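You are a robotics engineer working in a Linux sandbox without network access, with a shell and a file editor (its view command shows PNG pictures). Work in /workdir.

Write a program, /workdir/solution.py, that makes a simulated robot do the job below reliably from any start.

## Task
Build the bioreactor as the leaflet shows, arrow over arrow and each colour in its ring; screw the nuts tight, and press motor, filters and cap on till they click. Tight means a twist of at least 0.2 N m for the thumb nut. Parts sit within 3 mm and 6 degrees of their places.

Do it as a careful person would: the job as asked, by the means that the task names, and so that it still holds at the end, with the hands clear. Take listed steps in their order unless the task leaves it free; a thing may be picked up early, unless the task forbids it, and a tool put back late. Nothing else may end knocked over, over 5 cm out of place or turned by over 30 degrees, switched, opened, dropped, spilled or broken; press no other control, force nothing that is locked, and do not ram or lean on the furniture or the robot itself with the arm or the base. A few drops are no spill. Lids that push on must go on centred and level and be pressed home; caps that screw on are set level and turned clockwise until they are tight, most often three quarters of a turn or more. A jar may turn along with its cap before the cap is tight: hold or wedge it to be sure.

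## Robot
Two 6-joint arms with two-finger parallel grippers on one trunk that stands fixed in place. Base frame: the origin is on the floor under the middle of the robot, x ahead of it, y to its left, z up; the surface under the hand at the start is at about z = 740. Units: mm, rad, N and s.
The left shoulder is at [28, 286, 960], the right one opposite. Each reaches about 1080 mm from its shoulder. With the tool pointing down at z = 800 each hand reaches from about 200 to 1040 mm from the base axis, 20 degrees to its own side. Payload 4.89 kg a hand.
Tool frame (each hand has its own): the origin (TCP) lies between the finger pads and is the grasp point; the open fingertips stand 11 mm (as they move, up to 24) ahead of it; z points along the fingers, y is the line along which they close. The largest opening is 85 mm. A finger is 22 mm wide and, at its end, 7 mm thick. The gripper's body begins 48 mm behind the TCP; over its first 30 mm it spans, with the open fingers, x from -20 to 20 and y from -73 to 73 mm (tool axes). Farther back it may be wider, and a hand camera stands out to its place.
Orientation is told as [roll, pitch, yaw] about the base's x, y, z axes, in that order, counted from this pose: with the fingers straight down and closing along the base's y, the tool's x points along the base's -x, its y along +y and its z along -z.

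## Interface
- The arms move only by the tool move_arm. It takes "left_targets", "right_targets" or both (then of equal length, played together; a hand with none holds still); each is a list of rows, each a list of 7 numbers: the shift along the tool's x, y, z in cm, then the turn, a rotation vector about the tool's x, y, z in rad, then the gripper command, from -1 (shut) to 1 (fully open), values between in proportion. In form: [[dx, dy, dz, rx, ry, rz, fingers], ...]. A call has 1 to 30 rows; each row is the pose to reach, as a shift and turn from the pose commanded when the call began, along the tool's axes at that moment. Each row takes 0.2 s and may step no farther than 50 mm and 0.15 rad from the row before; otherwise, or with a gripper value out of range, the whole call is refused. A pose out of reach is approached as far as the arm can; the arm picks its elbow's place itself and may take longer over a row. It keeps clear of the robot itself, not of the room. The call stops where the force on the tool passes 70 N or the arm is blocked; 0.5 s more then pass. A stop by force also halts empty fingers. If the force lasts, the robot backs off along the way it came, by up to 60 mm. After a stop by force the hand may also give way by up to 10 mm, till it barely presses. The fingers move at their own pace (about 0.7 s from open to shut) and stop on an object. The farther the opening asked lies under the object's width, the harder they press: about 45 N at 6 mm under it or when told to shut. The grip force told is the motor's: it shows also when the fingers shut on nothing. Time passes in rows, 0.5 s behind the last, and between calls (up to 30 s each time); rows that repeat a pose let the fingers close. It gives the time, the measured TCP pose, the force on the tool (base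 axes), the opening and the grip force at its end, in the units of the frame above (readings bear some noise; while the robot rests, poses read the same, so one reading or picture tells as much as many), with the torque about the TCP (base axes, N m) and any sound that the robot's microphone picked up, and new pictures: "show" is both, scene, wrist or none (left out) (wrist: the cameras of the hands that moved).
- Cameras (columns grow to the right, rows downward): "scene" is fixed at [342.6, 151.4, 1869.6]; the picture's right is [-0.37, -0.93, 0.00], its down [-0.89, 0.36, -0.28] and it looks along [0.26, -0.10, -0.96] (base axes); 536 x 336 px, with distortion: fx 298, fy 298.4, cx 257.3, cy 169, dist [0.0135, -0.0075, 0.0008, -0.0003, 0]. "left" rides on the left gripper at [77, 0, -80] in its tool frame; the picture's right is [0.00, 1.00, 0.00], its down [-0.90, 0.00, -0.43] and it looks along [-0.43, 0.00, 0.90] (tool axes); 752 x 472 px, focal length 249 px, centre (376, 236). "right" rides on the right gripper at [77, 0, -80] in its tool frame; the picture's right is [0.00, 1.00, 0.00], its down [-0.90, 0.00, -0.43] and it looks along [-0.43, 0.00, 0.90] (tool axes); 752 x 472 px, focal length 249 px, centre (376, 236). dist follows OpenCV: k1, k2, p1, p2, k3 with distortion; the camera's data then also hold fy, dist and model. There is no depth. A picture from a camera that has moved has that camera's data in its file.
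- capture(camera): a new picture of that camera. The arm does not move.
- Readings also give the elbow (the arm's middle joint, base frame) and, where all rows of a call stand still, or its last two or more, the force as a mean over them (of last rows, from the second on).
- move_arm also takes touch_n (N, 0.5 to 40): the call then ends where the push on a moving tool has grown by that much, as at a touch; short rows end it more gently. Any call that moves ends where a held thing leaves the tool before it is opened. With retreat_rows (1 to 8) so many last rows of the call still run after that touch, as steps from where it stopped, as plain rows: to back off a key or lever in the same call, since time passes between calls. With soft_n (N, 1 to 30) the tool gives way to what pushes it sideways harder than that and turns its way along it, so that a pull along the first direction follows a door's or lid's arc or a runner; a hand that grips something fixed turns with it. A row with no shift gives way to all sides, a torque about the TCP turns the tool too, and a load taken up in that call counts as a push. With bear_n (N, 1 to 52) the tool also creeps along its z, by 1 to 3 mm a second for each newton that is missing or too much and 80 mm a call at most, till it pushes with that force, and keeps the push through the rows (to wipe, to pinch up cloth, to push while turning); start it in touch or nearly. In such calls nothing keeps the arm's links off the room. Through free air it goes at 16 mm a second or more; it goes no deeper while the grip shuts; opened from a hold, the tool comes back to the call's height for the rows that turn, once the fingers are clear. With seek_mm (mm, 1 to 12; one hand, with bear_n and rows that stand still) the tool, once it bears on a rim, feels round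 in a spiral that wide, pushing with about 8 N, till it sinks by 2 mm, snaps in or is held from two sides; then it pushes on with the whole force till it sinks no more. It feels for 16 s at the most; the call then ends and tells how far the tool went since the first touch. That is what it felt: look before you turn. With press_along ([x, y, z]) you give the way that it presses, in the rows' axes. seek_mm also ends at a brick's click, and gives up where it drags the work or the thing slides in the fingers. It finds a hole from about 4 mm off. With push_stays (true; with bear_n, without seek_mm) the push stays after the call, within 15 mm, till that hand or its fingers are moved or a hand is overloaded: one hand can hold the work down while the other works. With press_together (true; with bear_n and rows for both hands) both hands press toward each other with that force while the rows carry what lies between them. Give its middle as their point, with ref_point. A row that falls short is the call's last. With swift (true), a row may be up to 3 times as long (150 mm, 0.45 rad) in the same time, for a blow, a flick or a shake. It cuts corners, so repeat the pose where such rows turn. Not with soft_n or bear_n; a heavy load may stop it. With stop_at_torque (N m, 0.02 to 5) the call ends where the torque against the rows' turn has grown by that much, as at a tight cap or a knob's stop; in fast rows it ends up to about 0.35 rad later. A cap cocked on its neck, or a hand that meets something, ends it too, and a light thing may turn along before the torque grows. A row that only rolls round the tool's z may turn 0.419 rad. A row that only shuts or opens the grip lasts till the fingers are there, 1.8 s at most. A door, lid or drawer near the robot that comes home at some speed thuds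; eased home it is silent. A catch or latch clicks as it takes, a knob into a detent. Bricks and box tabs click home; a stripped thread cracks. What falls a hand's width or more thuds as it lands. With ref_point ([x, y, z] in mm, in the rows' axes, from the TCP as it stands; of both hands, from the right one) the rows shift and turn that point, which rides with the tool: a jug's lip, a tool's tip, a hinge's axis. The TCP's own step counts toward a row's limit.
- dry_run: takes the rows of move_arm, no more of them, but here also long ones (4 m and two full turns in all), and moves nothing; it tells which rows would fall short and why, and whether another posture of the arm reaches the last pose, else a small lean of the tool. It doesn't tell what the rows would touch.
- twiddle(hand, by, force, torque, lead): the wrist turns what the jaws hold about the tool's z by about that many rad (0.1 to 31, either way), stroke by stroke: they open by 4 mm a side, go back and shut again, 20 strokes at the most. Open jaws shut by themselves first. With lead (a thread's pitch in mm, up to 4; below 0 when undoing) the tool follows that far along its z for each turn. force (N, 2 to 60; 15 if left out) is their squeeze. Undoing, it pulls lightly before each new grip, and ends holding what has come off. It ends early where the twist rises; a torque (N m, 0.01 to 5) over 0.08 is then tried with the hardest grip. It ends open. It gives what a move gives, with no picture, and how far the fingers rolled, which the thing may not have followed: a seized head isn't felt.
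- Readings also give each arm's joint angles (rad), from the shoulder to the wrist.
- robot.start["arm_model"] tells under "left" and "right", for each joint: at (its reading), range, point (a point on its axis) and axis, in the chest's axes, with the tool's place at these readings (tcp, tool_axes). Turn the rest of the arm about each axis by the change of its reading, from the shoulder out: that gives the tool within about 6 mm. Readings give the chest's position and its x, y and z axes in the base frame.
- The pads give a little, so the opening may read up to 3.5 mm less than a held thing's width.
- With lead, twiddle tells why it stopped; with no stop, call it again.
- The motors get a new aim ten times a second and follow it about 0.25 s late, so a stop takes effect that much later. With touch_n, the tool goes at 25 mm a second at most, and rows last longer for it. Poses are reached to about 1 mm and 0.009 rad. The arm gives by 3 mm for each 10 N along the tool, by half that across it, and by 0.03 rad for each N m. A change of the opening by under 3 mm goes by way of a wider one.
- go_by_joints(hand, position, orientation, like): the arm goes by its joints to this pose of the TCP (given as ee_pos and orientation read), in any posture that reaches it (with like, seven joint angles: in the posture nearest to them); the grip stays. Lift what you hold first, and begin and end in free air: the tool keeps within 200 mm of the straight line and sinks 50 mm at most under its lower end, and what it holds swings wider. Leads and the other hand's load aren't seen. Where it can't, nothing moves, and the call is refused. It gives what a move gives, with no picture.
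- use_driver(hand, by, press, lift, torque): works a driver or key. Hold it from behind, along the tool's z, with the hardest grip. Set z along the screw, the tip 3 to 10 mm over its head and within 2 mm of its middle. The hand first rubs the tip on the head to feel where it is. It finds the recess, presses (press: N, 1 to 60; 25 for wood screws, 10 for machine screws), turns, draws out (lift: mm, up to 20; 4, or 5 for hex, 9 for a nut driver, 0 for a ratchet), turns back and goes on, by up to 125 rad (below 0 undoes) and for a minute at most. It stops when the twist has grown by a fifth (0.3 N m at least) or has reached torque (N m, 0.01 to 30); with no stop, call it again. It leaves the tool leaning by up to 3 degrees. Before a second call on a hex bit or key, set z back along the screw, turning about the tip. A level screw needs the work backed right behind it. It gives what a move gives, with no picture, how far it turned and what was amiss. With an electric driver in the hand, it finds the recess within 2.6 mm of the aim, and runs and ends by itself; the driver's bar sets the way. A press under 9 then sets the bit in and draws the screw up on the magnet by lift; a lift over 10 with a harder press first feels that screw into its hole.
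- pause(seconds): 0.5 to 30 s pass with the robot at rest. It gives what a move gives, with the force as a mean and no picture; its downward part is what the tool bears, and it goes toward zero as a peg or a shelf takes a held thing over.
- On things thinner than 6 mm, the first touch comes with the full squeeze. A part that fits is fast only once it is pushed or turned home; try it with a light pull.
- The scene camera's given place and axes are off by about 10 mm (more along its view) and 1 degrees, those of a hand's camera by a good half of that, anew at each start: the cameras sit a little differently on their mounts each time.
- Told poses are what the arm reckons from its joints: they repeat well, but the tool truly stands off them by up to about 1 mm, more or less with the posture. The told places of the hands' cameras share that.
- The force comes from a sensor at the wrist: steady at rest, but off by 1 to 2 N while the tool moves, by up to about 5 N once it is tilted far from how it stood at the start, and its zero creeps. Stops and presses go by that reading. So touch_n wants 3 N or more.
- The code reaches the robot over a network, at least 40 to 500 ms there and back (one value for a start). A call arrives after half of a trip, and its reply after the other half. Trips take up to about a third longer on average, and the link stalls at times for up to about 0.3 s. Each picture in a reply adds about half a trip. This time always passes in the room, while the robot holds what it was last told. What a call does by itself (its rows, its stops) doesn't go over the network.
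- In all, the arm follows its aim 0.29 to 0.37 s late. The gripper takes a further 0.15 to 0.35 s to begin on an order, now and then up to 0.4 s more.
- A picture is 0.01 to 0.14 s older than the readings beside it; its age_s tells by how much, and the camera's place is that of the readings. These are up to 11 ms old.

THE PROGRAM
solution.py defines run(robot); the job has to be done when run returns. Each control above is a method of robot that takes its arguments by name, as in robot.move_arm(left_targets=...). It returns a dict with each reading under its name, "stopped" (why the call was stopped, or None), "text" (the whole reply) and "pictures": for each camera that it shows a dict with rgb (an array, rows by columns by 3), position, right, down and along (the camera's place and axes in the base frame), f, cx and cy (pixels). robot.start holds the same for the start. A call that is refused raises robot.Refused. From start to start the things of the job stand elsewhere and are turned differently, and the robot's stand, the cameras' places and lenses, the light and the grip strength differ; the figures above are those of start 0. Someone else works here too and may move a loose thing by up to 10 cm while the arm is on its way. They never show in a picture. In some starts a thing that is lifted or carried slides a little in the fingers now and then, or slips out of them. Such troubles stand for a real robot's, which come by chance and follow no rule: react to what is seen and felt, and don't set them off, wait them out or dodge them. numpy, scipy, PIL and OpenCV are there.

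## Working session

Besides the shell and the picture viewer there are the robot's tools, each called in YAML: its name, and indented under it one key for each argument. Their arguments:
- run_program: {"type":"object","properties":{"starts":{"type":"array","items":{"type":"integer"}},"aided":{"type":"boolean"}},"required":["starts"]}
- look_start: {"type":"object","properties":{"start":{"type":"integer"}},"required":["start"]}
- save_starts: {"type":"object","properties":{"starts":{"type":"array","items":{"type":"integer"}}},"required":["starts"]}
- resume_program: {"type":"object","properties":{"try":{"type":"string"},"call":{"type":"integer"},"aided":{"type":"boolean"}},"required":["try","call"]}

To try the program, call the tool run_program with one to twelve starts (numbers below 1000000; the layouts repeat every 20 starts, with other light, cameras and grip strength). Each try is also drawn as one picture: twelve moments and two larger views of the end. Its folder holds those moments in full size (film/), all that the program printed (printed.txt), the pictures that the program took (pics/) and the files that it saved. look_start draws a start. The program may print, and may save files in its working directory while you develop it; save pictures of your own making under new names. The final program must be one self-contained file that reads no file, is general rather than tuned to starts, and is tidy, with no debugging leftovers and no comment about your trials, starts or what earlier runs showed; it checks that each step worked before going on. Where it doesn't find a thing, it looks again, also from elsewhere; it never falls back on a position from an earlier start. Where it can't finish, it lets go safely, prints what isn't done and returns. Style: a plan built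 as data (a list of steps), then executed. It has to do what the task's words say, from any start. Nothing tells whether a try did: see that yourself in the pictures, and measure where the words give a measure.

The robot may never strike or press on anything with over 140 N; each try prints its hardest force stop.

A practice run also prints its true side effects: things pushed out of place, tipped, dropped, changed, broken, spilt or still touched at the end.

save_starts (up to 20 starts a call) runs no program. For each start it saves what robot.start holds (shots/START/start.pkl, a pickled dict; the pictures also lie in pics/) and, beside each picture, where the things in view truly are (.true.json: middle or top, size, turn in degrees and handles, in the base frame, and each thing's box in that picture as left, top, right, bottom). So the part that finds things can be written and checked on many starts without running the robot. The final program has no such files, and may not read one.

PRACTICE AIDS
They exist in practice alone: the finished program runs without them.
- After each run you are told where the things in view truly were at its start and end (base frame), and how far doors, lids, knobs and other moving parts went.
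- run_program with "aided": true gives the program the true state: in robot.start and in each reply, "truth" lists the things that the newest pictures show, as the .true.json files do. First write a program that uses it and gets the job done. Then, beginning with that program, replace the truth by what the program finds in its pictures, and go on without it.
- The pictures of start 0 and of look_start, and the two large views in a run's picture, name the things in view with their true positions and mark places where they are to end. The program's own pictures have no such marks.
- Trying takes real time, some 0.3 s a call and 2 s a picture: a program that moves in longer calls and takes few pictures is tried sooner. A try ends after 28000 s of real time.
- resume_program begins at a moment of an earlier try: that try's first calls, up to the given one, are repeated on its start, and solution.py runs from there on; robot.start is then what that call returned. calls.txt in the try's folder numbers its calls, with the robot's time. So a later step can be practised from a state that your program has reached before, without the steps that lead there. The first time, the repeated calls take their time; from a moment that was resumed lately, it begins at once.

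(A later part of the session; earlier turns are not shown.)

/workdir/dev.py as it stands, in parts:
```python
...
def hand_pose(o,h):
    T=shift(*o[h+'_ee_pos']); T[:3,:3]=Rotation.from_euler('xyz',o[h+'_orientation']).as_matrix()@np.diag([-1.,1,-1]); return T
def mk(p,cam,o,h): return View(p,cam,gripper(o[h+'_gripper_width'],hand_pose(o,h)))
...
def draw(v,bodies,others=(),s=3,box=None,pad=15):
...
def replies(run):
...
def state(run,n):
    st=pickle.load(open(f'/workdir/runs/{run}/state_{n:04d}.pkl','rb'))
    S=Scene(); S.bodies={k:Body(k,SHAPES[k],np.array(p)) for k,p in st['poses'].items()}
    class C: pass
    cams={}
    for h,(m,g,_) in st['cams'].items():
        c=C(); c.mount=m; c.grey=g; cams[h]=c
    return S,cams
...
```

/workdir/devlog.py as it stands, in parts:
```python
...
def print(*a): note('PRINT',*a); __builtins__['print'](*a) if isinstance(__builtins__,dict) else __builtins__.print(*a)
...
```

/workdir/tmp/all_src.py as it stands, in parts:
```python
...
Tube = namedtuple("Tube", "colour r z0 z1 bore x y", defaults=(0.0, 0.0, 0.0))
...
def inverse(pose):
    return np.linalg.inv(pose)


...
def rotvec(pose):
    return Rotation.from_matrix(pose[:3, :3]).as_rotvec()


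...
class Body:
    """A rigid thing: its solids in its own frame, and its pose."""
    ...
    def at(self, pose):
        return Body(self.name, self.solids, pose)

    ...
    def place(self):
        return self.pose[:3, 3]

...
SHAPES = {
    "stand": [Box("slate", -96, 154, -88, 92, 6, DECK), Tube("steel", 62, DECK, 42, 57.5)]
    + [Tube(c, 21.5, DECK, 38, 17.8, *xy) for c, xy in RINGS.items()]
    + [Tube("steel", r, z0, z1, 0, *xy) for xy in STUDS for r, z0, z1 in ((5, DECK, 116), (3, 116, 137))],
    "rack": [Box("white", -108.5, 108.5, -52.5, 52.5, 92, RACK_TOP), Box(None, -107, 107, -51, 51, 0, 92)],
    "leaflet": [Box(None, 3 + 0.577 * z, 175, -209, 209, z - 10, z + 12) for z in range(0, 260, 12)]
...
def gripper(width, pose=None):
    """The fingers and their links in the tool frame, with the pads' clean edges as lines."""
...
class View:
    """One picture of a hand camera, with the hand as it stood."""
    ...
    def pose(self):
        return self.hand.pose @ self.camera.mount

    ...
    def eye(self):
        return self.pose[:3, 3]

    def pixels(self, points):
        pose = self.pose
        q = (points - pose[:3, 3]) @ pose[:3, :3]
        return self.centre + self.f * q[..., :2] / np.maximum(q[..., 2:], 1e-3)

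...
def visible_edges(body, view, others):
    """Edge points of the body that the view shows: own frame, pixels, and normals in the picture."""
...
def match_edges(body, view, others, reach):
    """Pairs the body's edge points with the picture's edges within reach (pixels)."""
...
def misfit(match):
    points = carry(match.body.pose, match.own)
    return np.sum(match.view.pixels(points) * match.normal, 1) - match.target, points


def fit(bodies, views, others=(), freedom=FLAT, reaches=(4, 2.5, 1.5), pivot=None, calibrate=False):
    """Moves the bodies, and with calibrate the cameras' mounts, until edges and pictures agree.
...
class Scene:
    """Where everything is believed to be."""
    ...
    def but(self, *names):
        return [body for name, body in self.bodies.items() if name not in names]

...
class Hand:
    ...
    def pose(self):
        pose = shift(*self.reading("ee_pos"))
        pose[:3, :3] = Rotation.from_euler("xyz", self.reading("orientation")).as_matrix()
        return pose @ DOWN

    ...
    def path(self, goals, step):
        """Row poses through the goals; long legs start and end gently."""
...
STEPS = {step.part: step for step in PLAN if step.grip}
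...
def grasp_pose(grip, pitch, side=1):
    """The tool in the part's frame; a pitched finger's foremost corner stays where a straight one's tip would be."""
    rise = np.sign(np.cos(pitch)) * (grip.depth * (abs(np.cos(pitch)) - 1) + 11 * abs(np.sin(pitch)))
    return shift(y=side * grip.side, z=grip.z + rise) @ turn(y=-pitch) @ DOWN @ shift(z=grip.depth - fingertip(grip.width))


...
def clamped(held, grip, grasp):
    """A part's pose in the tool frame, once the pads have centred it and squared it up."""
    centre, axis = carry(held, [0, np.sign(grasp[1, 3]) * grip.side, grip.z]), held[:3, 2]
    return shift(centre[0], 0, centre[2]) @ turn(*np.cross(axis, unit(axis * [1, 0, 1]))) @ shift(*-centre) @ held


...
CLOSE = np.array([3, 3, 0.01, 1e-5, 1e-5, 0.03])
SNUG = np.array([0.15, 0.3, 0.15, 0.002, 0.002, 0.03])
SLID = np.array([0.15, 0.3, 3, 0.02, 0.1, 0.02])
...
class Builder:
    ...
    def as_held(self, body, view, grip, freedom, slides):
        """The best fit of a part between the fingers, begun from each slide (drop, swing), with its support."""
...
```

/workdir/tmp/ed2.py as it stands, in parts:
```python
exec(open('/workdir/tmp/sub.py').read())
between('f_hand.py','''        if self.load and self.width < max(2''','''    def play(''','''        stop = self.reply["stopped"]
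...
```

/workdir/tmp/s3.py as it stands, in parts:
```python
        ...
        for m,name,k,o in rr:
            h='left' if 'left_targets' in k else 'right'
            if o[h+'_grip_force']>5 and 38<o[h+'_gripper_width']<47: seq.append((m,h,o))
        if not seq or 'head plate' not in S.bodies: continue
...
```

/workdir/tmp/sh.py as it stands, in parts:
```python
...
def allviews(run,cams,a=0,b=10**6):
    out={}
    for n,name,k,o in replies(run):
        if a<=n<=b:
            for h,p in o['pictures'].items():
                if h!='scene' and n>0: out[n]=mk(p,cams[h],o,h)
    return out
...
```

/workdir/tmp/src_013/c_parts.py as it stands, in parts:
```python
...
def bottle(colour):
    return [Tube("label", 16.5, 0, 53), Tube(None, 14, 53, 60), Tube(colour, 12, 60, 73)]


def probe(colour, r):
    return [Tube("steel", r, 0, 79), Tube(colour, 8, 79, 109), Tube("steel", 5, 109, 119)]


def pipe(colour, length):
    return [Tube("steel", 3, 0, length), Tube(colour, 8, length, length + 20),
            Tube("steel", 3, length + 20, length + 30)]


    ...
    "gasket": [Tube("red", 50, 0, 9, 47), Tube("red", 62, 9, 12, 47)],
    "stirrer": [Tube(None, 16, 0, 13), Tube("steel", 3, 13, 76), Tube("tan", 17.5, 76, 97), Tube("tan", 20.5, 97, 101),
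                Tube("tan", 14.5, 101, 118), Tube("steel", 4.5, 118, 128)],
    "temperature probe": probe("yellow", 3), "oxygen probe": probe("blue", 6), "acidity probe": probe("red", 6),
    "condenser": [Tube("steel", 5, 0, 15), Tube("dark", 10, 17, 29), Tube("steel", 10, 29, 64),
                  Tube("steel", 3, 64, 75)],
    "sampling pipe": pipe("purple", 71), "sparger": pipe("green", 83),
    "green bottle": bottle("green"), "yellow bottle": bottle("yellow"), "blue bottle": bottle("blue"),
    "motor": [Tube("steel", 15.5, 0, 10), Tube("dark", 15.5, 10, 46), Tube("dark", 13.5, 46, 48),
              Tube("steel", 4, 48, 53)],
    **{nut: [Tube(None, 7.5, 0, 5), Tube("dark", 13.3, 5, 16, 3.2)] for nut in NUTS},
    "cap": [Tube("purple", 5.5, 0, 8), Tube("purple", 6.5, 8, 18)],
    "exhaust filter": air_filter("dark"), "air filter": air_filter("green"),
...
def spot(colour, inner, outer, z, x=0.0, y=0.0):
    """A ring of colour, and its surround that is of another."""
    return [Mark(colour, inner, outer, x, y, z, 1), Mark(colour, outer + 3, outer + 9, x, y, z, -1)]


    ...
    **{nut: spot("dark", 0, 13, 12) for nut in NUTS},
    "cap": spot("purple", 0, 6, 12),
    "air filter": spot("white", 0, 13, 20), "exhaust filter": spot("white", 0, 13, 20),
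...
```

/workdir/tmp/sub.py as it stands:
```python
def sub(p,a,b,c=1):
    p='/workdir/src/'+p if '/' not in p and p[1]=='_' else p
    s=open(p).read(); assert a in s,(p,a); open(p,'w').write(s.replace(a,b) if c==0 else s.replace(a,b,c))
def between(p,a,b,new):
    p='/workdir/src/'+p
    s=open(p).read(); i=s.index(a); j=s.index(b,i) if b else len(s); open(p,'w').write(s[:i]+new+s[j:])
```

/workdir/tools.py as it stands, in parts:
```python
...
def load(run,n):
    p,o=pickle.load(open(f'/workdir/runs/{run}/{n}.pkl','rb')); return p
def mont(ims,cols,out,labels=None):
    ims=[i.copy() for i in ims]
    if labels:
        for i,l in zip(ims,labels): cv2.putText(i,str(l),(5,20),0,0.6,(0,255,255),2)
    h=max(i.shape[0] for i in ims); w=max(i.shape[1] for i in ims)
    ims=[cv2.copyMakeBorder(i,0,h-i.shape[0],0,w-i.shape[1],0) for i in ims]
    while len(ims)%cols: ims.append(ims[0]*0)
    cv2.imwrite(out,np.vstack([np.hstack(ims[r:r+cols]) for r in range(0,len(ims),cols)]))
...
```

```bash
cd /workdir && cat > tmp/s4.py <<'EOF'
exec(open('/workdir/tmp/sh.py').read())
ims=[]
for run,sn,name,a,bs in (('014_start3',164,'oxygen probe',167,(170,171)),('014_start10',289,'temperature probe',292,(295,296)),('014_start0',316,'oxygen probe',319,(322,323))):
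    sn=max(int(f[-8:-4]) for f in glob.glob(f'runs/{run}/state_*') if int(f[-8:-4])<a)
    S,cams=state(run,sn); V=allviews(run,cams,a-2,a+8); print(V.keys())
    if a not in V: continue
    b=S[name].at(S[name].pose.copy()); fit([b],[V[a]],S.but(name),CLOSE,(5,3,2,1.5))
    held=clamped(inverse(V[a].hand.pose)@b.pose,STEPS[name].grip,grasp_pose(STEPS[name].grip,0))
    for n in bs:
        if n not in V: continue
        v=V[n]; bb=b.at(v.hand.pose@held)
        box=(316,150,436,330)
        ims.append(draw(v,[bb],[],s=3,box=box)); ims.append(cv2.resize((255*(v.rgb[box[1]:box[3],box[0]:box[2],::-1]/255.)**0.7).astype(np.uint8),None,fx=3,fy=3,interpolation=cv2.INTER_CUBIC))
TL.mont(ims,4,'tmp/a.png')
EOF
python3 tmp/s4.py; ./lg 014_start0 "step temper" "step motor" | grep -E ">>"
```

```text
dict_keys([165, 166, 167, 170, 171])
dict_keys([290, 291, 292, 295, 296])
dict_keys([317, 318, 321, 322])
 >> step temperature probe right 6.6 pitch 0
 >> refit temperature probe 0.71 [ 0.21 0.43 -0. ] 2.2689
 >> refit temperature probe 0.7 [0.08 0.38 0. ] 2.2689
 >> in hand 0.58 [-0. 0. 0.] [ 0. -0. -0.] 0.66 [-13. 0.7 1.9] [-0.007 -0.128 -0. ]
 >> refit head plate 0.83 [ 0.43 -0.35 -0. ] 0.0012
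 >> in hand 0.60 [-0. 0. 0.] [-0. -0. 0.] 0.69 [-5.3 0.2 0.3] [-0.002 -0.052 -0. ]
 >> refit head plate 0.82 [-0.14 0.14 -0. ] -0.0003
 >> lowered [ 0.65 0.18 -1.39] [-0.006 0.003 -0.001]
 >> refit head plate 0.83 [-0.19 -0.09 -0. ] -0.0001
 >> refit temperature probe 0.85 [-0.34 -0.25 -0. ] 0.0
 >> STATE 316 oxygen probe cpu 82 wall 2076
 >> step oxygen probe right 11.3 pitch 0
 >> refit oxygen probe 0.79 [ 0.03 -0.17 -0. ] 0.6981
 >> refit oxygen probe 0.68 [-0.05 -0.2 0. ] 0.6981
 >> in hand 0.60 [-0. 0. 0.] [ 0. -0. -0.] 0.72 [-8.6 -0.2 0. ] [ 0.002 -0.086 0. ]
 >> refit head plate 0.82 [ 0.19 0.29 -0. ] -0.0007
 >> in hand 0.58 [0. 0. 0.] [ 0. 0. -0.] 0.68 [-9. -0.1 -0. ] [ 0.001 -0.089 0. ]
 >> refit head plate 0.81 [-0.1 -0.14 -0. ] -0.0005
 >> lowered [ 0.18 -0.06 -1.01] [-0.002 0.002 0.003]
 >> refit head plate 0.82 [-0.08 -0.07 -0. ] 0.0008
 >> refit oxygen probe 0.7 [-0.25 0.28 -0. ] -0.0
 >> STATE 328 acidity probe cpu 85 wall 2122
 >> step acidity probe right 10.3 pitch 0
 >> refit acidity probe 0.79 [ 0.34 0.25 -0. ] 1.5708
 >> refit acidity probe 0.72 [0.11 0.13 0. ] 1.5708
 >> in hand 0.71 [-0.1 -0.1 -0. ] [ 0.001 -0. 0. ] 0.77 [ 0.1 -0.2 -1.2] [0.003 0.001 0. ]
 >> refit head plate 0.83 [ 0.52 0.01 -0. ] -0.0016
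 >> in hand 0.72 [-0. -0. -0.] [ 0. -0. 0.] 0.76 [ 0.3 -0.1 -1.1] [0.001 0.002 0. ]
 >> refit head plate 0.86 [-0.35 0.01 -0. ] -0.0015
 >> lowered [ 0.59 0.52 -0.94] [-0.004 -0.002 -0.005]
 >> refit head plate 0.82 [ 0.22 -0.02 -0. ] 0.0005
 >> refit acidity probe 0.64 [-0.31 -0.5 -0. ] -0.0
 >> STATE 339 sampling pipe cpu 86 wall 2162
 >> step sampling pipe right 14.3 pitch 0
 >> refit sampling pipe 0.76 [ 0.08 -0.88 -0. ] 0.6981
 >> refit sampling pipe 0.73 [ 0.26 -0.55 -0. ] 0.6981
 >> in hand 0.71 [ 0. -0.1 0. ] [ 0. 0. -0.] 0.76 [-6.3 -0. -0. ] [ 0.001 -0.075 -0. ]
 >> refit head plate 0.89 [-0.46 0.42 -0. ] 0.0036
 >> in hand 0.70 [ 0. -0. 0.] [ 0. 0. -0.] 0.76 [-6.5 -0. 0. ] [ 0.001 -0.078 0. ]
 >> refit head plate 0.83 [ 0.3 -0.16 -0. ] -0.001
 >> lowered [ 0. 0.03 -1.39] [0.001 0.001 0.003]
 >> refit head plate 0.82 [-0.12 -0.16 -0. ] 0.0006
 >> refit sampling pipe 0.71 [ 0.14 -0.76 -0. ] 0.0
 >> STATE 350 sparger cpu 89 wall 2204
 >> step sparger right 14.1 pitch 0
 >> refit sparger 0.72 [ 0.17 0.04 -0. ] 1.5708
 >> refit sparger 0.74 [ 0.53 0.02 -0. ] 1.5708
 >> in hand 0.78 [-0. 0.2 0. ] [-0.001 0. 0. ] 0.80 [-1.9 0.3 -0.3] [-0.003 -0.019 0. ]
 >> refit head plate 0.8 [-0. -0.1 -0. ] 0.0003
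 >> in hand 0.68 [-0. 0. -0.] [-0. 0. 0.] 0.69 [ 1.4 0.1 -0.2] [-0.001 0.014 0. ]
 >> refit head plate 0.77 [ 0.34 0.2 -0. ] 0.0005
 >> lowered [ 0.14 -0.41 -1.18] [ 0.003 0.002 -0.002]
 >> refit head plate 0.76 [-0.2 -0.02 -0. ] -0.0007
 >> refit sparger 0.59 [-0.49 -0.4 -0. ] -0.0
 >> STATE 362 condenser cpu 92 wall 2248
 >> step condenser right 3.2 pitch 0
 >> refit condenser 0.75 [ 0.66 0.12 -0. ] 1.5708
 >> refit condenser 0.76 [0.98 0.05 0. ] 1.5708
 >> in hand 0.69 [0. 0. 0.] [-0. 0. -0.] 0.75 [0.3 0.6 0.1] [-0.01 0.006 -0.001]
 >> refit head plate 0.76 [ 0.03 -0.25 -0. ] -0.0008
 >> in hand 0.68 [ 0. -0. 0.] [-0. 0. -0.] 0.74 [0.2 0.7 0.2] [-0.011 0.003 -0. ]
 >> refit head plate 0.76 [-0.06 -0.15 -0. ] -0.0005
 >> lowered [ 0.17 -0.19 -1.19] [-0. -0.001 0. ]
 >> refit head plate 0.82 [-0.02 0.01 -0. ] 0.0019
 >> refit condenser 0.73 [0.14 0.35 0. ] -0.0
 >> STATE 373 motor cpu 94 wall 2280
```

View /workdir/tmp/a.png

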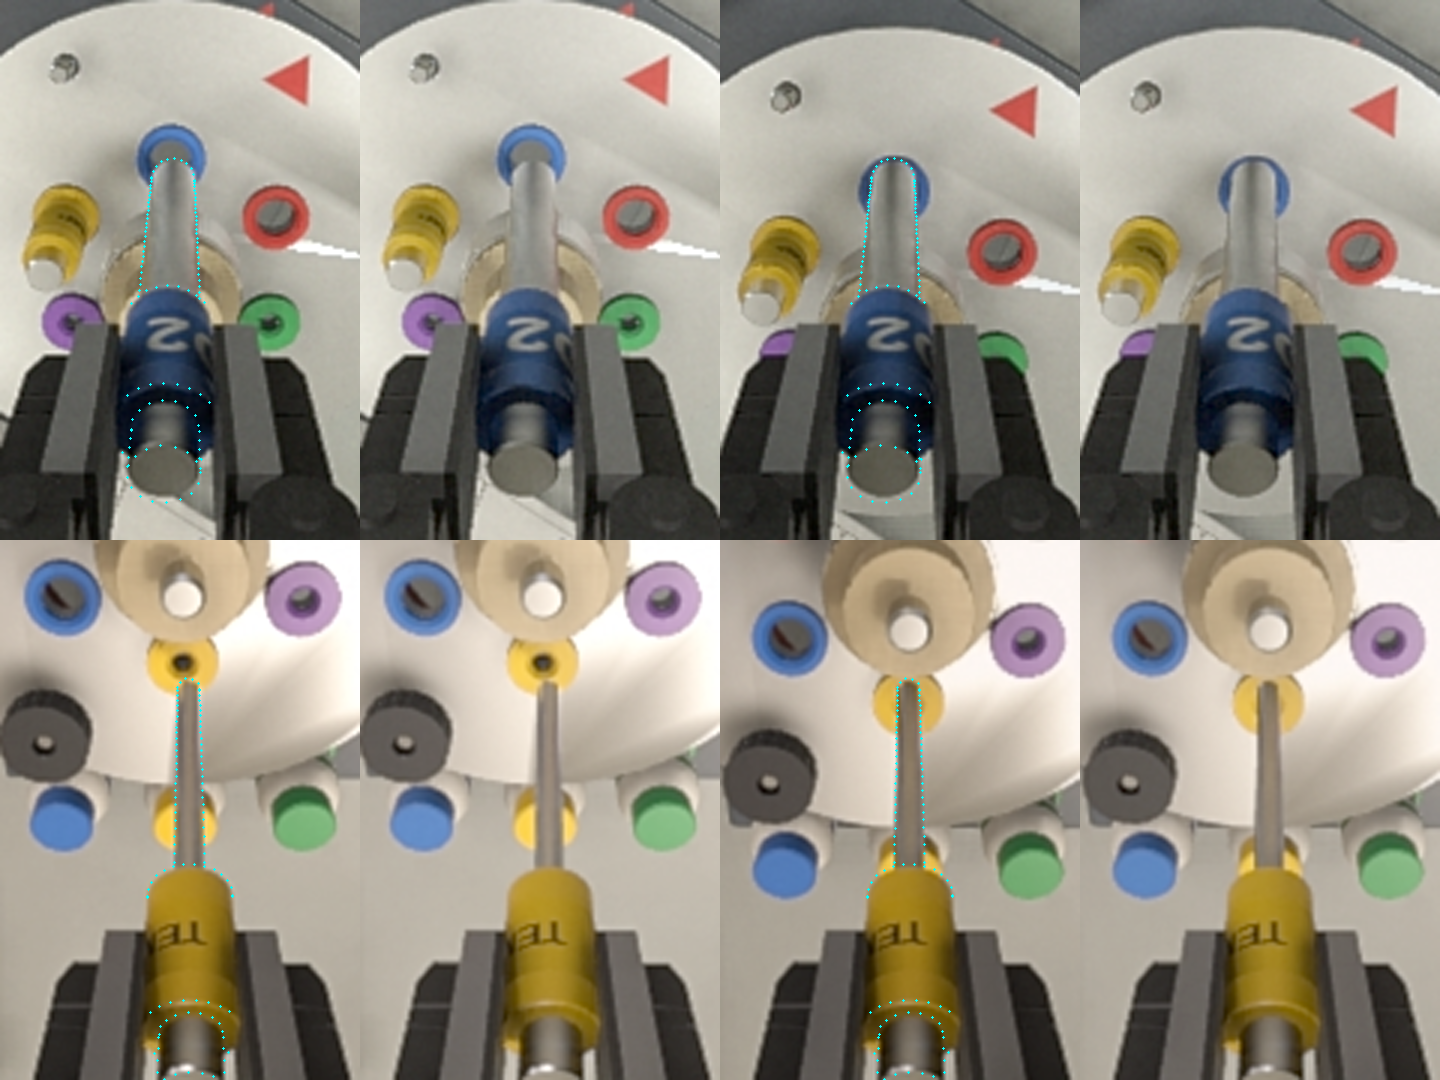

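```bash
cd /workdir && cat > tmp/s5.py <<'EOF'
"""collect (part, kind, view, pose, others) from runs"""
exec(open('/workdir/tmp/sh.py').read())
def collect(runs,names):
    data={n:[] for n in names}
    for run in runs:
        ns=sorted(int(f[-8:-4]) for f in glob.glob(f'runs/{run}/state_*'))
        R=replies(run)
        for a,b in zip(ns,ns[1:]+[10**6]):
            st=pickle.load(open(f'runs/{run}/state_{a:04d}.pkl','rb')); name=st['part']
            if name not in names: continue
            S,cams=state(run,a)
            if name not in S.bodies: continue
            body=S[name]; held=None; phase=0; k=0
            for n,_,kw,o in R:
                if not a<n<=b or not kw: continue
                h='left' if 'left_targets' in kw else 'right'
                T=hand_pose(o,h); gripped=o[h+'_grip_force']>10 and o[h+'_gripper_width']>3
                if gripped and phase==0:
                    phase=1; g=STEPS[name].grip; held=inverse(T)@body.pose
                    held=clamped(held,g,inverse(held))
                if phase==1 and not gripped: phase=2
                if not o['pictures'] or h not in o['pictures']: continue
                v=mk(o['pictures'][h],cams[h],o,h)
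                if phase==0 and np.linalg.norm(T[:2,3]-body.place[:2])<80:
                    body=body.at(body.pose.copy()); fit([body],[v],S.but(name),CLOSE,(5,3,2,1.5)); data[name].append((run,n,'stand',v,body.pose,S.but(name)))
                elif phase==1 and k<1:
                    k+=1; data[name].append((run,n,'held',v,T@held,S.but(name)))
                elif phase==2 and n==b:
                    S2,_=state(run,b); nxt=pickle.load(open(f'runs/{run}/state_{b:04d}.pkl','rb'))
                    if name in nxt['built']: data[name].append((run,n,'seated',v,S2[name].pose,S2.but(name)))
    return data
def refine(items,solids,name,iters=(3,2,1.5)):
    """per-edge corrections"""
    bodies=[Body(name,solids,it[4].copy()) for it in items]
    for b,it in zip(bodies,items):
        fr=np.array([.5,.5,1.5,.004,.004,.01]) if it[2]=='held' else np.array([1.5,1.5,.3,1e-4,1e-4,.01])
        fit([b],[it[3]],it[5],fr,(3,2,1.5))
    zs=np.unique(np.r_[bodies[0].tubes[:,1],bodies[0].tubes[:,2]])
    rows=[];keys={}
    for i,(b,it) in enumerate(zip(bodies,items)):
        m=match_edges(b,it[3],it[5],2.5)
        if not m: continue
        err,pts=misfit(m); v=it[3]
        def d(dirs): return np.sum((v.pixels(pts+0.01*dirs)-v.pixels(pts))*m.normal,1)/0.01
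        r=np.hypot(*m.own[:,:2].T); rad=np.c_[m.own[:,:2]/r[:,None],0*r]@b.pose[:3,:3].T
        dr=d(rad); dz=d(np.tile(b.pose[:3,2],(len(r),1))); dx=[d(np.tile(e,(len(r),1))) for e in np.eye(3)]
        for j in range(len(r)):
            circ=np.min(abs(zs-m.own[j,2]))<1e-6
            key=(round(r[j],2),round(m.own[j,2],2) if circ else 'side%d'%np.searchsorted(zs,m.own[j,2]))
            rows.append((i,keys.setdefault(key,len(keys)),dr[j],dz[j] if circ else 0,dx[0][j],dx[1][j],dx[2][j],err[j],m.weight[j]))
    A=np.array(rows); K=len(keys); N=len(items)
    J=np.zeros((len(A),2*K+3*N)); idx=np.arange(len(A)); ki=A[:,1].astype(int); vi=A[:,0].astype(int)
    J[idx,2*ki]=A[:,2]; J[idx,2*ki+1]=A[:,3]
    for c in range(3): J[idx,2*K+3*vi+c]=A[:,4+c]
    pri=np.r_[np.full(2*K,1/1.0**2),np.concatenate([[1/.3**2,1/.3**2,1/.7**2] if it[2]=='held' else [1,1,1/.2**2] for it in items])]*3
    x=np.zeros(J.shape[1])
    for _ in range(8):
        res=A[:,7]+J@x; w=A[:,8]/(1+(res/0.7)**2)**2
        x=np.linalg.solve(J.T@(w[:,None]*J)+np.diag(pri),-J.T@(w*A[:,7]))
    for key,k in sorted(keys.items(),key=lambda e:(str(e[0][1]).startswith('s'),e[0][1] if not isinstance(e[0][1],str) else int(e[0][1][4:]),e[0][0])):
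        sel=ki==k
        print(f'   r {key[0]:5} z {str(key[1]):6} n={sel.sum():4} w={A[sel,8].mean():.2f} inl={np.mean(A[sel,8]*(abs(res[sel])<0.8)):.2f}  -> r {key[0]+x[2*k]:.2f}'+('' if isinstance(key[1],str) else f' z {key[1]+x[2*k+1]:.2f}'))
    return bodies
def sheet2(items,bodies,out='tmp/a.png',size=300,cols=6,raw=True):
    ims=[]
    for it,b in zip(items,bodies):
        v=it[3]; U=visible_edges(b,v,it[5])[1]
        if len(U)<5: continue
        lo=np.maximum(U.min(0)-8,0).astype(int); hi=(U.max(0)+8).astype(int)
        ims.append(draw(v,[b],it[5],s=-size,box=(*lo,*hi)))
    TL.mont(ims,cols,out)
EOF
cat > tmp/s6.py <<'EOF'
exec(open('/workdir/tmp/s5.py').read())
names=['temperature probe','oxygen probe','acidity probe','sampling pipe','sparger','condenser','motor','stirrer','yellow bottle','green bottle','blue bottle','nut 1','nut 2','nut 3']
runs=[r for r in sorted(os.listdir('runs')) if r>='011' and os.path.exists(f'runs/{r}/replies.pkl')]
D=collect(runs,names)
for n in names: print(n,len(D[n]))
import copyreg
out={n:[(run,k,kind,dict(rgb=v.rgb,f=v.f,cx=v.centre[0],cy=v.centre[1]),v.camera.mount,v.camera.grey,v.hand.pose,2*v.hand.boxes[1][2],pose,{b.name:b.pose for b in others}) for run,k,kind,v,pose,others in D[n]] for n in names}
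pickle.dump(out,open('tmp/closeups.pkl','wb'))
EOF
python3 tmp/s6.py
cat >> tmp/s5.py <<'EOF'
def closeups(*names):
    D=pickle.load(open('tmp/closeups.pkl','rb')); out=[]
    class C: pass
    for name in names:
        for run,k,kind,p,mount,grey,T,w,pose,others in D[name]:
            c=C(); c.mount=mount; c.grey=grey
            out.append((run,k,kind,View(p,c,gripper(w,T)),pose,[Body(n,SHAPES[n],q) for n,q in others.items()]))
    return out
EOF
cat > tmp/s7.py <<'EOF'
exec(open('/workdir/tmp/s5.py').read())
for names in (['temperature probe'],['oxygen probe','acidity probe'],['sampling pipe'],['sparger'],['condenser'],['motor'],['stirrer'],['yellow bottle','green bottle','blue bottle'],['nut 1','nut 2','nut 3']):
    it=closeups(*names); print(names,len(it))
    it=[(*i[:5],[b for b in i[5] if b.name not in names]) for i in it]
    refine(it,SHAPES[names[0]],names[0])
EOF
python3 tmp/s7.py
```

```text
temperature probe 11
oxygen probe 10
acidity probe 4
sampling pipe 14
sparger 12
condenser 12
motor 19
stirrer 20
yellow bottle 8
green bottle 8
blue bottle 8
nut 1 22
nut 2 12
nut 3 14
['temperature probe'] 11
   r   3.0 z 0.0    n=  17 w=1.00 inl=0.76  -> r 2.74 z 0.08
   r   8.0 z 79.0   n=  37 w=1.00 inl=1.00  -> r 7.73 z 79.39
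   r   5.0 z 109.0  n=  92 w=0.85 inl=0.79  -> r 4.75 z 109.48
   r   8.0 z 109.0  n= 167 w=0.94 inl=0.71  -> r 7.84 z 109.03
   r   5.0 z 119.0  n= 159 w=0.99 inl=0.80  -> r 4.65 z 118.44
   r   3.0 z side1  n= 158 w=0.97 inl=0.77  -> r 2.91
   r   8.0 z side2  n= 196 w=1.00 inl=0.90  -> r 8.03
   r   5.0 z side3  n=  96 w=0.95 inl=0.78  -> r 4.90
['oxygen probe', 'acidity probe'] 14
   r   6.0 z 0.0    n=  44 w=0.90 inl=0.76  -> r 5.99 z 0.03
   r   8.0 z 79.0   n=  36 w=1.00 inl=1.00  -> r 7.82 z 79.10
   r   5.0 z 109.0  n= 114 w=0.74 inl=0.70  -> r 4.85 z 109.35
   r   8.0 z 109.0  n= 206 w=0.90 inl=0.74  -> r 7.78 z 109.33
   r   5.0 z 119.0  n= 200 w=0.94 inl=0.85  -> r 4.67 z 118.22
   r   6.0 z side1  n= 216 w=0.89 inl=0.75  -> r 5.97
   r   8.0 z side2  n= 234 w=1.00 inl=0.92  -> r 8.05
   r   5.0 z side3  n= 116 w=0.89 inl=0.63  -> r 4.89
['sampling pipe'] 14
   r   3.0 z 0.0    n=  18 w=0.96 inl=0.49  -> r 2.86 z -0.02
   r   8.0 z 71.0   n=  24 w=1.00 inl=1.00  -> r 7.91 z 71.07
   r   3.0 z 91.0   n=  77 w=0.78 inl=0.77  -> r 2.98 z 91.09
   r   8.0 z 91.0   n= 253 w=0.95 inl=0.82  -> r 7.84 z 90.97
   r   3.0 z 101.0  n= 123 w=0.88 inl=0.65  -> r 2.40 z 100.67
   r   3.0 z side1  n= 154 w=1.00 inl=0.94  -> r 3.00
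   r   8.0 z side2  n= 160 w=1.00 inl=0.90  -> r 7.94
   r   3.0 z side3  n= 114 w=0.96 inl=0.74  -> r 2.97
['sparger'] 12
   r   3.0 z 0.0    n=  17 w=0.96 inl=0.72  -> r 3.19 z -0.10
   r   8.0 z 83.0   n=  23 w=1.00 inl=1.00  -> r 7.91 z 83.03
   r   3.0 z 103.0  n=  64 w=0.65 inl=0.58  -> r 2.90 z 103.09
   r   8.0 z 103.0  n= 211 w=0.89 inl=0.77  -> r 7.82 z 102.92
   r   3.0 z 113.0  n= 102 w=0.87 inl=0.48  -> r 2.54 z 112.82
   r   3.0 z side1  n= 156 w=0.98 inl=0.94  -> r 2.96
   r   8.0 z side2  n= 126 w=0.99 inl=0.83  -> r 7.89
   r   3.0 z side3  n=  94 w=0.88 inl=0.58  -> r 2.97
['condenser'] 12
   r   5.0 z 0.0    n=  27 w=0.97 inl=0.87  -> r 5.13 z 0.08
   r  10.0 z 17.0   n= 191 w=0.99 inl=0.89  -> r 10.20 z 17.30
   r  10.0 z 29.0   n= 374 w=0.99 inl=0.85  -> r 9.83 z 28.76
   r   3.0 z 64.0   n=  70 w=0.93 inl=0.86  -> r 2.77 z 64.59
   r  10.0 z 64.0   n= 310 w=0.92 inl=0.70  -> r 9.99 z 62.77
   r   3.0 z 75.0   n= 112 w=0.78 inl=0.50  -> r 2.65 z 74.82
   r   5.0 z side1  n=   4 w=0.95 inl=0.00  -> r 5.01
   r  10.0 z side3  n= 132 w=0.99 inl=0.82  -> r 10.32
   r  10.0 z side4  n= 293 w=0.86 inl=0.74  -> r 10.02
   r   3.0 z side5  n= 120 w=0.97 inl=0.85  -> r 2.90
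['motor'] 19
   r  15.5 z 0.0    n= 490 w=0.73 inl=0.56  -> r 15.83 z -0.37
   r  15.5 z 10.0   n=1026 w=0.99 inl=0.91  -> r 15.81 z 10.88
   r  13.5 z 46.0   n= 474 w=0.51 inl=0.51  -> r 13.92 z 47.52
   r  15.5 z 46.0   n= 949 w=0.69 inl=0.58  -> r 15.92 z 45.56
   r   4.0 z 48.0   n= 148 w=0.71 inl=0.55  -> r 3.94 z 47.95
   r  13.5 z 48.0   n= 900 w=0.68 inl=0.55  -> r 13.99 z 47.63
   r   4.0 z 53.0   n= 258 w=1.00 inl=0.94  -> r 3.84 z 52.47
   r  15.5 z side1  n= 194 w=0.97 inl=0.73  -> r 15.62
   r  15.5 z side2  n= 566 w=0.97 inl=0.81  -> r 15.85
   r   4.0 z side4  n=  96 w=0.95 inl=0.64  -> r 3.84
['stirrer'] 20
   r   3.0 z 13.0   n=  84 w=0.99 inl=0.66  -> r 2.83 z 13.07
   r  17.5 z 76.0   n= 365 w=0.94 inl=0.90  -> r 17.70 z 77.04
   r  20.5 z 97.0   n= 387 w=0.69 inl=0.45  -> r 20.79 z 97.49
   r  14.5 z 101.0  n= 385 w=0.67 inl=0.63  -> r 14.77 z 101.73
   r  20.5 z 101.0  n= 629 w=0.93 inl=0.73  -> r 20.88 z 101.22
   r   4.5 z 118.0  n= 141 w=0.66 inl=0.61  -> r 4.94 z 117.67
   r  14.5 z 118.0  n= 727 w=0.89 inl=0.80  -> r 14.87 z 117.34
   r   4.5 z 128.0  n= 247 w=0.96 inl=0.70  -> r 3.85 z 127.75
   r   3.0 z side2  n= 396 w=0.94 inl=0.75  -> r 2.98
   r  17.5 z side3  n=  82 w=0.95 inl=0.84  -> r 17.87
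   r  20.5 z side4  n=  27 w=0.87 inl=0.81  -> r 20.75
   r  14.5 z side5  n= 206 w=0.83 inl=0.54  -> r 14.76
   r   4.5 z side6  n= 164 w=0.83 inl=0.55  -> r 4.92
['yellow bottle', 'green bottle', 'blue bottle'] 24
   r  16.5 z 0.0    n= 471 w=0.88 inl=0.85  -> r 16.87 z 1.43
   r  16.5 z 53.0   n= 716 w=0.60 inl=0.37  -> r 16.60 z 53.32
   r  12.0 z 60.0   n= 413 w=0.98 inl=0.94  -> r 12.19 z 60.24
   r  12.0 z 73.0   n= 803 w=0.96 inl=0.62  -> r 12.14 z 72.48
   r  16.5 z side1  n=1113 w=0.95 inl=0.85  -> r 17.00
   r  12.0 z side3  n= 206 w=0.97 inl=0.90  -> r 12.31
['nut 1', 'nut 2', 'nut 3'] 48
   r   3.2 z 5.0    n=  27 w=0.73 inl=0.69  -> r 2.95 z 4.87
   r  13.3 z 5.0    n=1039 w=0.77 inl=0.75  -> r 13.31 z 5.31
   r   3.2 z 16.0   n= 518 w=0.88 inl=0.87  -> r 3.27 z 15.90
   r  13.3 z 16.0   n=2054 w=0.78 inl=0.72  -> r 13.30 z 16.01
   r  13.3 z side2  n= 410 w=0.83 inl=0.81  -> r 13.44
```

```bash
cd /workdir && cat > tmp/ed3.py <<'EOF'
exec(open('/workdir/tmp/sub.py').read())
sub('c_parts.py','[Tube("label", 16.5, 0, 53), Tube(None, 14, 53, 60), Tube(colour, 12, 60, 73)]','[Tube(None, 16, 0, 1.4), Tube("label", 16.9, 1.4, 53), Tube(None, 14, 53, 60), Tube(colour, 12.2, 60.2, 72.5)]')
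sub('c_parts.py','Tube(colour, 8, 79, 109), Tube("steel", 5, 109, 119)]','Tube(colour, 7.9, 79.2, 109.2), Tube("steel", 4.8, 109.2, 118.3)]')
sub('c_parts.py','''Tube(colour, 8, length, length + 20),
            Tube("steel", 3, length + 20, length + 30)]''','''Tube(colour, 7.9, length, length + 20),
            Tube("steel", 2.8, length + 20, length + 29.6)]''')
sub('c_parts.py','''Tube("tan", 17.5, 76, 97), Tube("tan", 20.5, 97, 101),
                Tube("tan", 14.5, 101, 118), Tube("steel", 4.5, 118, 128)]''','''Tube("tan", 17.8, 77, 97), Tube("tan", 20.9, 97.5, 101.3),
                Tube("tan", 14.8, 101.3, 117.4), Tube("steel", 4.6, 117.4, 127.3)]''')
sub('c_parts.py','''Tube("dark", 10, 17, 29), Tube("steel", 10, 29, 64),
                  Tube("steel", 3, 64, 75)]''','''Tube("dark", 10.2, 17.3, 28.8), Tube("steel", 10, 28.8, 63),
                  Tube("steel", 2.8, 64, 74.7)]''')
sub('c_parts.py','''[Tube("steel", 15.5, 0, 10), Tube("dark", 15.5, 10, 46), Tube("dark", 13.5, 46, 48),
              Tube("steel", 4, 48, 53)]''','''[Tube("steel", 15.8, 0, 11), Tube("dark", 15.8, 11, 45.6), Tube(None, 14, 45.6, 47.6), Tube("dark", 14, 47.6, 47.6),
              Tube("steel", 3.9, 47.6, 52.5)]''')
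sub('c_parts.py','[Tube("purple", 5.5, 0, 8), Tube("purple", 6.5, 8, 18)]','[Tube("purple", 6.2, 0, 11), Tube("purple", 7.4, 11, 20.6), Tube(None, 6, 20.6, 22)]')
sub('c_parts.py','"cap": spot("purple", 0, 6, 12)','"cap": spot("purple", 0, 7, 15)')
EOF
python3 tmp/ed3.py
cat > tmp/s8.py <<'EOF'
exec(open('/workdir/tmp/s5.py').read())
class B(Builder):
    def __init__(s): s.scene=Scene()
b=B()
for name in ['temperature probe','oxygen probe','acidity probe','sampling pipe','sparger','condenser','motor','stirrer','yellow bottle','green bottle','blue bottle','nut 1','nut 2','nut 3']:
    for run,k,kind,v,pose,others in closeups(name):
        if kind!='held': continue
        b.scene.bodies={o.name:o for o in others}; held=Body(name,SHAPES[name],pose); T=v.hand.pose; g=STEPS[name].grip
        snug=b.as_held(held,v,g,SNUG,[(0,0)])
        drop=b.as_held(held,v,g,np.array([.15,.3,3,.002,.002,.02]),product((0,3,6,9,12),(0,)))
        slid=b.as_held(held,v,g,SLID,product((0,3,6,9,12),(0,-.1,.1)))
        print(name[:8],run,k,*[f"| {s:.2f} {(inverse(T) @ (p - held.pose))[:3, 3].round(1)} {rotvec(inverse(T) @ p @ inverse(held.pose) @ T)[:2].round(3)*1000}" for s,p in (snug,drop,slid)])
EOF
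python3 tmp/s8.py
```

```text
temperat 014_start0 309 | 0.71 [-0.   0.1 -0. ] [-0.  0.] | 0.71 [ 0.   0.1 -0.1] [-0.  0.] | 0.74 [ 0.3  0.2 -0.1] [-1.  3.]
temperat 014_start10 295 | 0.86 [-0.6 -0.1  0.1] [ 1. -0.] | 0.86 [-0.4 -0.1 -0.1] [ 1. -0.] | 0.88 [-1.5 -0.3 -0. ] [  2. -13.]
temperat 014_start3 158 | 0.80 [-0.6  0.   0.1] [ 0. -0.] | 0.80 [-0.4  0.  -0.3] [-0. -0.] | 0.81 [-0.7  0.2 -0.4] [-2. -5.]
oxygen p 014_start0 321 | 0.83 [-0.1 -0.  -0. ] [ 0. -0.] | 0.86 [-0.1  0.  -0.6] [ 0. -0.] | 0.84 [-0.9  0.  -0.6] [ 1. -9.]
oxygen p 014_start3 170 | 0.68 [-0.1  0.1 -0. ] [-1. -0.] | 0.68 [-0.1  0.1 -0.4] [-1. -0.] | 0.70 [-0.2  0.3 -0.4] [-3. -2.]
oxygen p 014_start3 214 | 0.63 [0.  0.1 0. ] [-1.  0.] | 0.63 [0.  0.1 0. ] [-1.  0.] | 0.65 [ 0.9  0.4 -0. ] [-5.  9.]
acidity  014_start0 333 | 0.77 [-0.1 -0.1 -0. ] [ 0. -0.] | 0.80 [-0.  -0.1 -1. ] [ 1. -0.] | 0.82 [-0.3 -0.2 -0.6] [ 3. -3.]
sampling 013_start2 96 | 0.84 [-0.  0. -0.] [-0. -0.] | 0.85 [-0.   0.  -0.2] [-0. -0.] | 0.87 [-4.5  0.2 -0. ] [ -3. -55.]
sampling 013_start5 38 | 0.81 [-0.  -0.3 -0. ] [ 1. -0.] | 0.82 [-0.  -0.3 -0.6] [1. 0.] | 0.86 [-5.1 -0.4 -0.2] [  3. -62.]
sampling 014_start0 344 | 0.74 [-0.  -0.1 -0. ] [0. 0.] | 0.77 [-0.  -0.1 -0.3] [1. 0.] | 0.79 [-3.5 -0.2 -0.1] [  2. -42.]
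sparger 013_start2 105 | 0.79 [-0.  0. -0.] [0. 0.] | 0.81 [-0.   0.  -0.6] [0. 0.] | 0.81 [-5.4 -0.  -0.2] [  1. -57.]
sparger 013_start5 48 | 0.78 [ 0.1 -0.2  0. ] [1. 0.] | 0.78 [ 0.  -0.2  0.6] [1. 0.] | 0.81 [-3.5 -0.4  0.8] [  4. -37.]
sparger 014_start0 355 | 0.78 [-0.   0.1 -0. ] [-0.  0.] | 0.81 [ 0.   0.1 -0.5] [-0.  0.] | 0.81 [ 0.3  0.  -0.2] [0. 3.]
condense 013_start2 115 | 0.80 [-0.1 -0.  -0. ] [-0. -0.] | 0.80 [-0.  -0.  -0.2] [-0. -0.] | 0.80 [-0.   0.  -0.2] [-1. -1.]
condense 013_start5 58 | 0.72 [-0.  0.  0.] [-0. -0.] | 0.72 [-0.  0.  0.] [-0. -0.] | 0.73 [-0.   0.2  0.1] [-5.  0.]
condense 014_start0 367 | 0.75 [-0.1  0.1 -0. ] [-0. -0.] | 0.76 [-0.   0.1 -0.4] [-0.  0.] | 0.77 [-0.   0.5 -0.4] [-8. -0.]
motor 013_start2 124 | 0.76 [ 0.2 -0.   0.1] [0. 0.] | 0.76 [ 0.1 -0.   0.3] [0. 0.] | 0.76 [ 0.3 -0.1  0.3] [4. 7.]
motor 013_start5 67 | 0.76 [0.1 0.  0. ] [-0.  1.] | 0.76 [0.1 0.  0. ] [-0.  1.] | 0.77 [ 0.4  0.  -0. ] [-1.  9.]
motor 013_start5 97 | 0.79 [ 0.2 -0.  -0. ] [0. 1.] | 0.79 [ 0.2 -0.  -0. ] [0. 1.] | 0.79 [ 0.4 -0.  -0. ] [1. 8.]
motor 013_start5 132 | 0.76 [ 0.1 -0.1  0.1] [1. 0.] | 0.76 [ 0.  -0.1  0.2] [1. 0.] | 0.76 [ 0.1 -0.2  0.2] [4. 1.]
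motor 013_start5 167 | 0.77 [-0.  -0.1  0. ] [ 0. -1.] | 0.76 [-0.1 -0.1  0.1] [ 0. -1.] | 0.76 [-0.3 -0.1  0.1] [ 2. -7.]
motor 014_start0 379 | 0.83 [ 0.3 -0.   0. ] [0. 1.] | 0.83 [ 0.2 -0.   0. ] [0. 1.] | 0.83 [ 0.6 -0.   0. ] [-1. 13.]
stirrer 013_start2 66 | 0.69 [-0.1 -0.1 -0. ] [ 1. -0.] | 0.69 [-0.1 -0.1 -0.1] [ 1. -0.] | 0.70 [-0.8 -0.5 -0. ] [ 5. -8.]
stirrer 013_start5 28 | 0.69 [-0.2  0.3 -0.1] [-1. -0.] | 0.71 [-0.1  0.3 -0.5] [-1. -0.] | 0.70 [-1.3  0.9 -0.6] [ -8. -12.]
stirrer 014_start0 297 | 0.66 [-0.1 -0.1 -0. ] [ 1. -0.] | 0.66 [-0.  -0.1 -0.3] [ 1. -0.] | 0.68 [-1.1 -0.5 -0.4] [  4. -12.]
stirrer 014_start10 283 | 0.61 [ 0.2 -0.1 -0. ] [0. 0.] | 0.63 [-0.1 -0.   0.7] [0. 0.] | 0.62 [-1.7 -0.7  0.9] [  6. -18.]
stirrer 014_start3 146 | 0.61 [ 0.2  0.1 -0.1] [-0.  0.] | 0.64 [-0.   0.1  0.7] [-0.  0.] | 0.62 [0.7 0.2 0.4] [-2.  9.]
yellow b 014_start0 20 | 0.77 [0.  0.2 0. ] [-1.  0.] | 0.77 [0.  0.2 0.1] [-1.  0.] | 0.78 [ 0.2  0.4 -0.3] [-7. -1.]
yellow b 014_start10 19 | 0.72 [ 0.2  0.1 -0. ] [-0.  0.] | 0.73 [ 0.2  0.1 -0.2] [-0.  0.] | 0.73 [ 0.3  0.1 -0.1] [-2.  2.]
green bo 014_start0 31 | 0.78 [-0.1 -0.2 -0. ] [ 1. -0.] | 0.78 [-0.  -0.2 -0.1] [ 1. -0.] | 0.78 [-0.1 -0.3 -0.4] [ 5. -5.]
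green bo 014_start10 31 | 0.77 [ 0.  -0.3  0. ] [ 1. -0.] | 0.76 [-0.  -0.3  0.2] [ 1. -0.] | 0.80 [ 0.1 -0.6  0.2] [9. 1.]
blue bot 014_start0 42 | 0.67 [-0.2  0.2 -0.1] [-1. -1.] | 0.67 [-0.1  0.2 -0.4] [-1. -1.] | 0.68 [-0.3  0.3 -0.6] [-5. -8.]
blue bot 014_start10 42 | 0.68 [ 0.1  0.  -0. ] [ 0. -0.] | 0.68 [ 0.  -0.   0.2] [0. 0.] | 0.68 [-0.  -0.1  0.2] [ 2. -1.]
nut 1 011_start0 98 | 0.90 [-0.1  0.  -0.1] [ 0. -0.] | 0.90 [-0.   0.  -0.2] [ 0. -0.] | 0.90 [-0.4 -0.   0.2] [ 1. -8.]
nut 1 012_start0 134 | 0.68 [-0.  0. -0.] [-0.  0.] | 0.68 [-0.  0. -0.] [-0.  0.] | 0.69 [-0.1  0.1 -0.1] [ -1. -29.]
nut 1 013_start1 55 | 0.91 [-0.2  0.  -0.1] [0. 0.] | 0.91 [-0.   0.1 -0.6] [0. 0.] | 0.91 [ 0.   0.  -0.6] [3. 4.]
nut 1 014_start0 124 | 0.94 [-0.1  0.  -0. ] [ 0. -0.] | 0.94 [-0.   0.  -0.1] [ 0. -0.] | 0.94 [-0.  -0.1 -0.1] [ 6. -0.]
nut 1 014_start10 93 | 0.69 [ 0. -0.  0.] [-0.  0.] | 0.69 [-0.  -0.   0.2] [-0.  0.] | 0.69 [ 0.1 -0.   0.1] [-1. 10.]
nut 2 013_start1 91 | 0.81 [-0.1 -0.  -0.1] [-0.  0.] | 0.80 [-0.   0.  -0.3] [-0.  0.] | 0.81 [-0.3 -0.   0.1] [-1.  2.]
nut 2 014_start0 163 | 0.82 [-0.1 -0.  -0. ] [-0.  0.] | 0.82 [-0.  -0.  -0.1] [-0.  0.] | 0.82 [ 0.3  0.  -0.4] [-2.  4.]
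nut 2 014_start10 130 | 0.71 [0. 0. 0.] [-0.  0.] | 0.71 [-0.   0.   0.1] [-0.  0.] | 0.75 [-0.   0.   0.2] [-2. 23.]
nut 3 013_start1 147 | 0.68 [-0.  -0.1 -0. ] [ 0. -0.] | 0.68 [-0.  -0.1 -0.1] [ 0. -0.] | 0.69 [ 0.  -0.1 -0.3] [  3. -14.]
nut 3 014_start0 202 | 0.83 [-0.  0.  0.] [ 0. -0.] | 0.83 [-0.  0.  0.] [ 0. -0.] | 0.83 [-0.1 -0.   0.1] [ 3. -3.]
nut 3 014_start10 168 | 0.61 [-0. -0.  0.] [0. 0.] | 0.60 [-0.  -0.1  0.4] [0. 0.] | 0.61 [-0.1 -0.1  0.3] [ 2. -5.]
```

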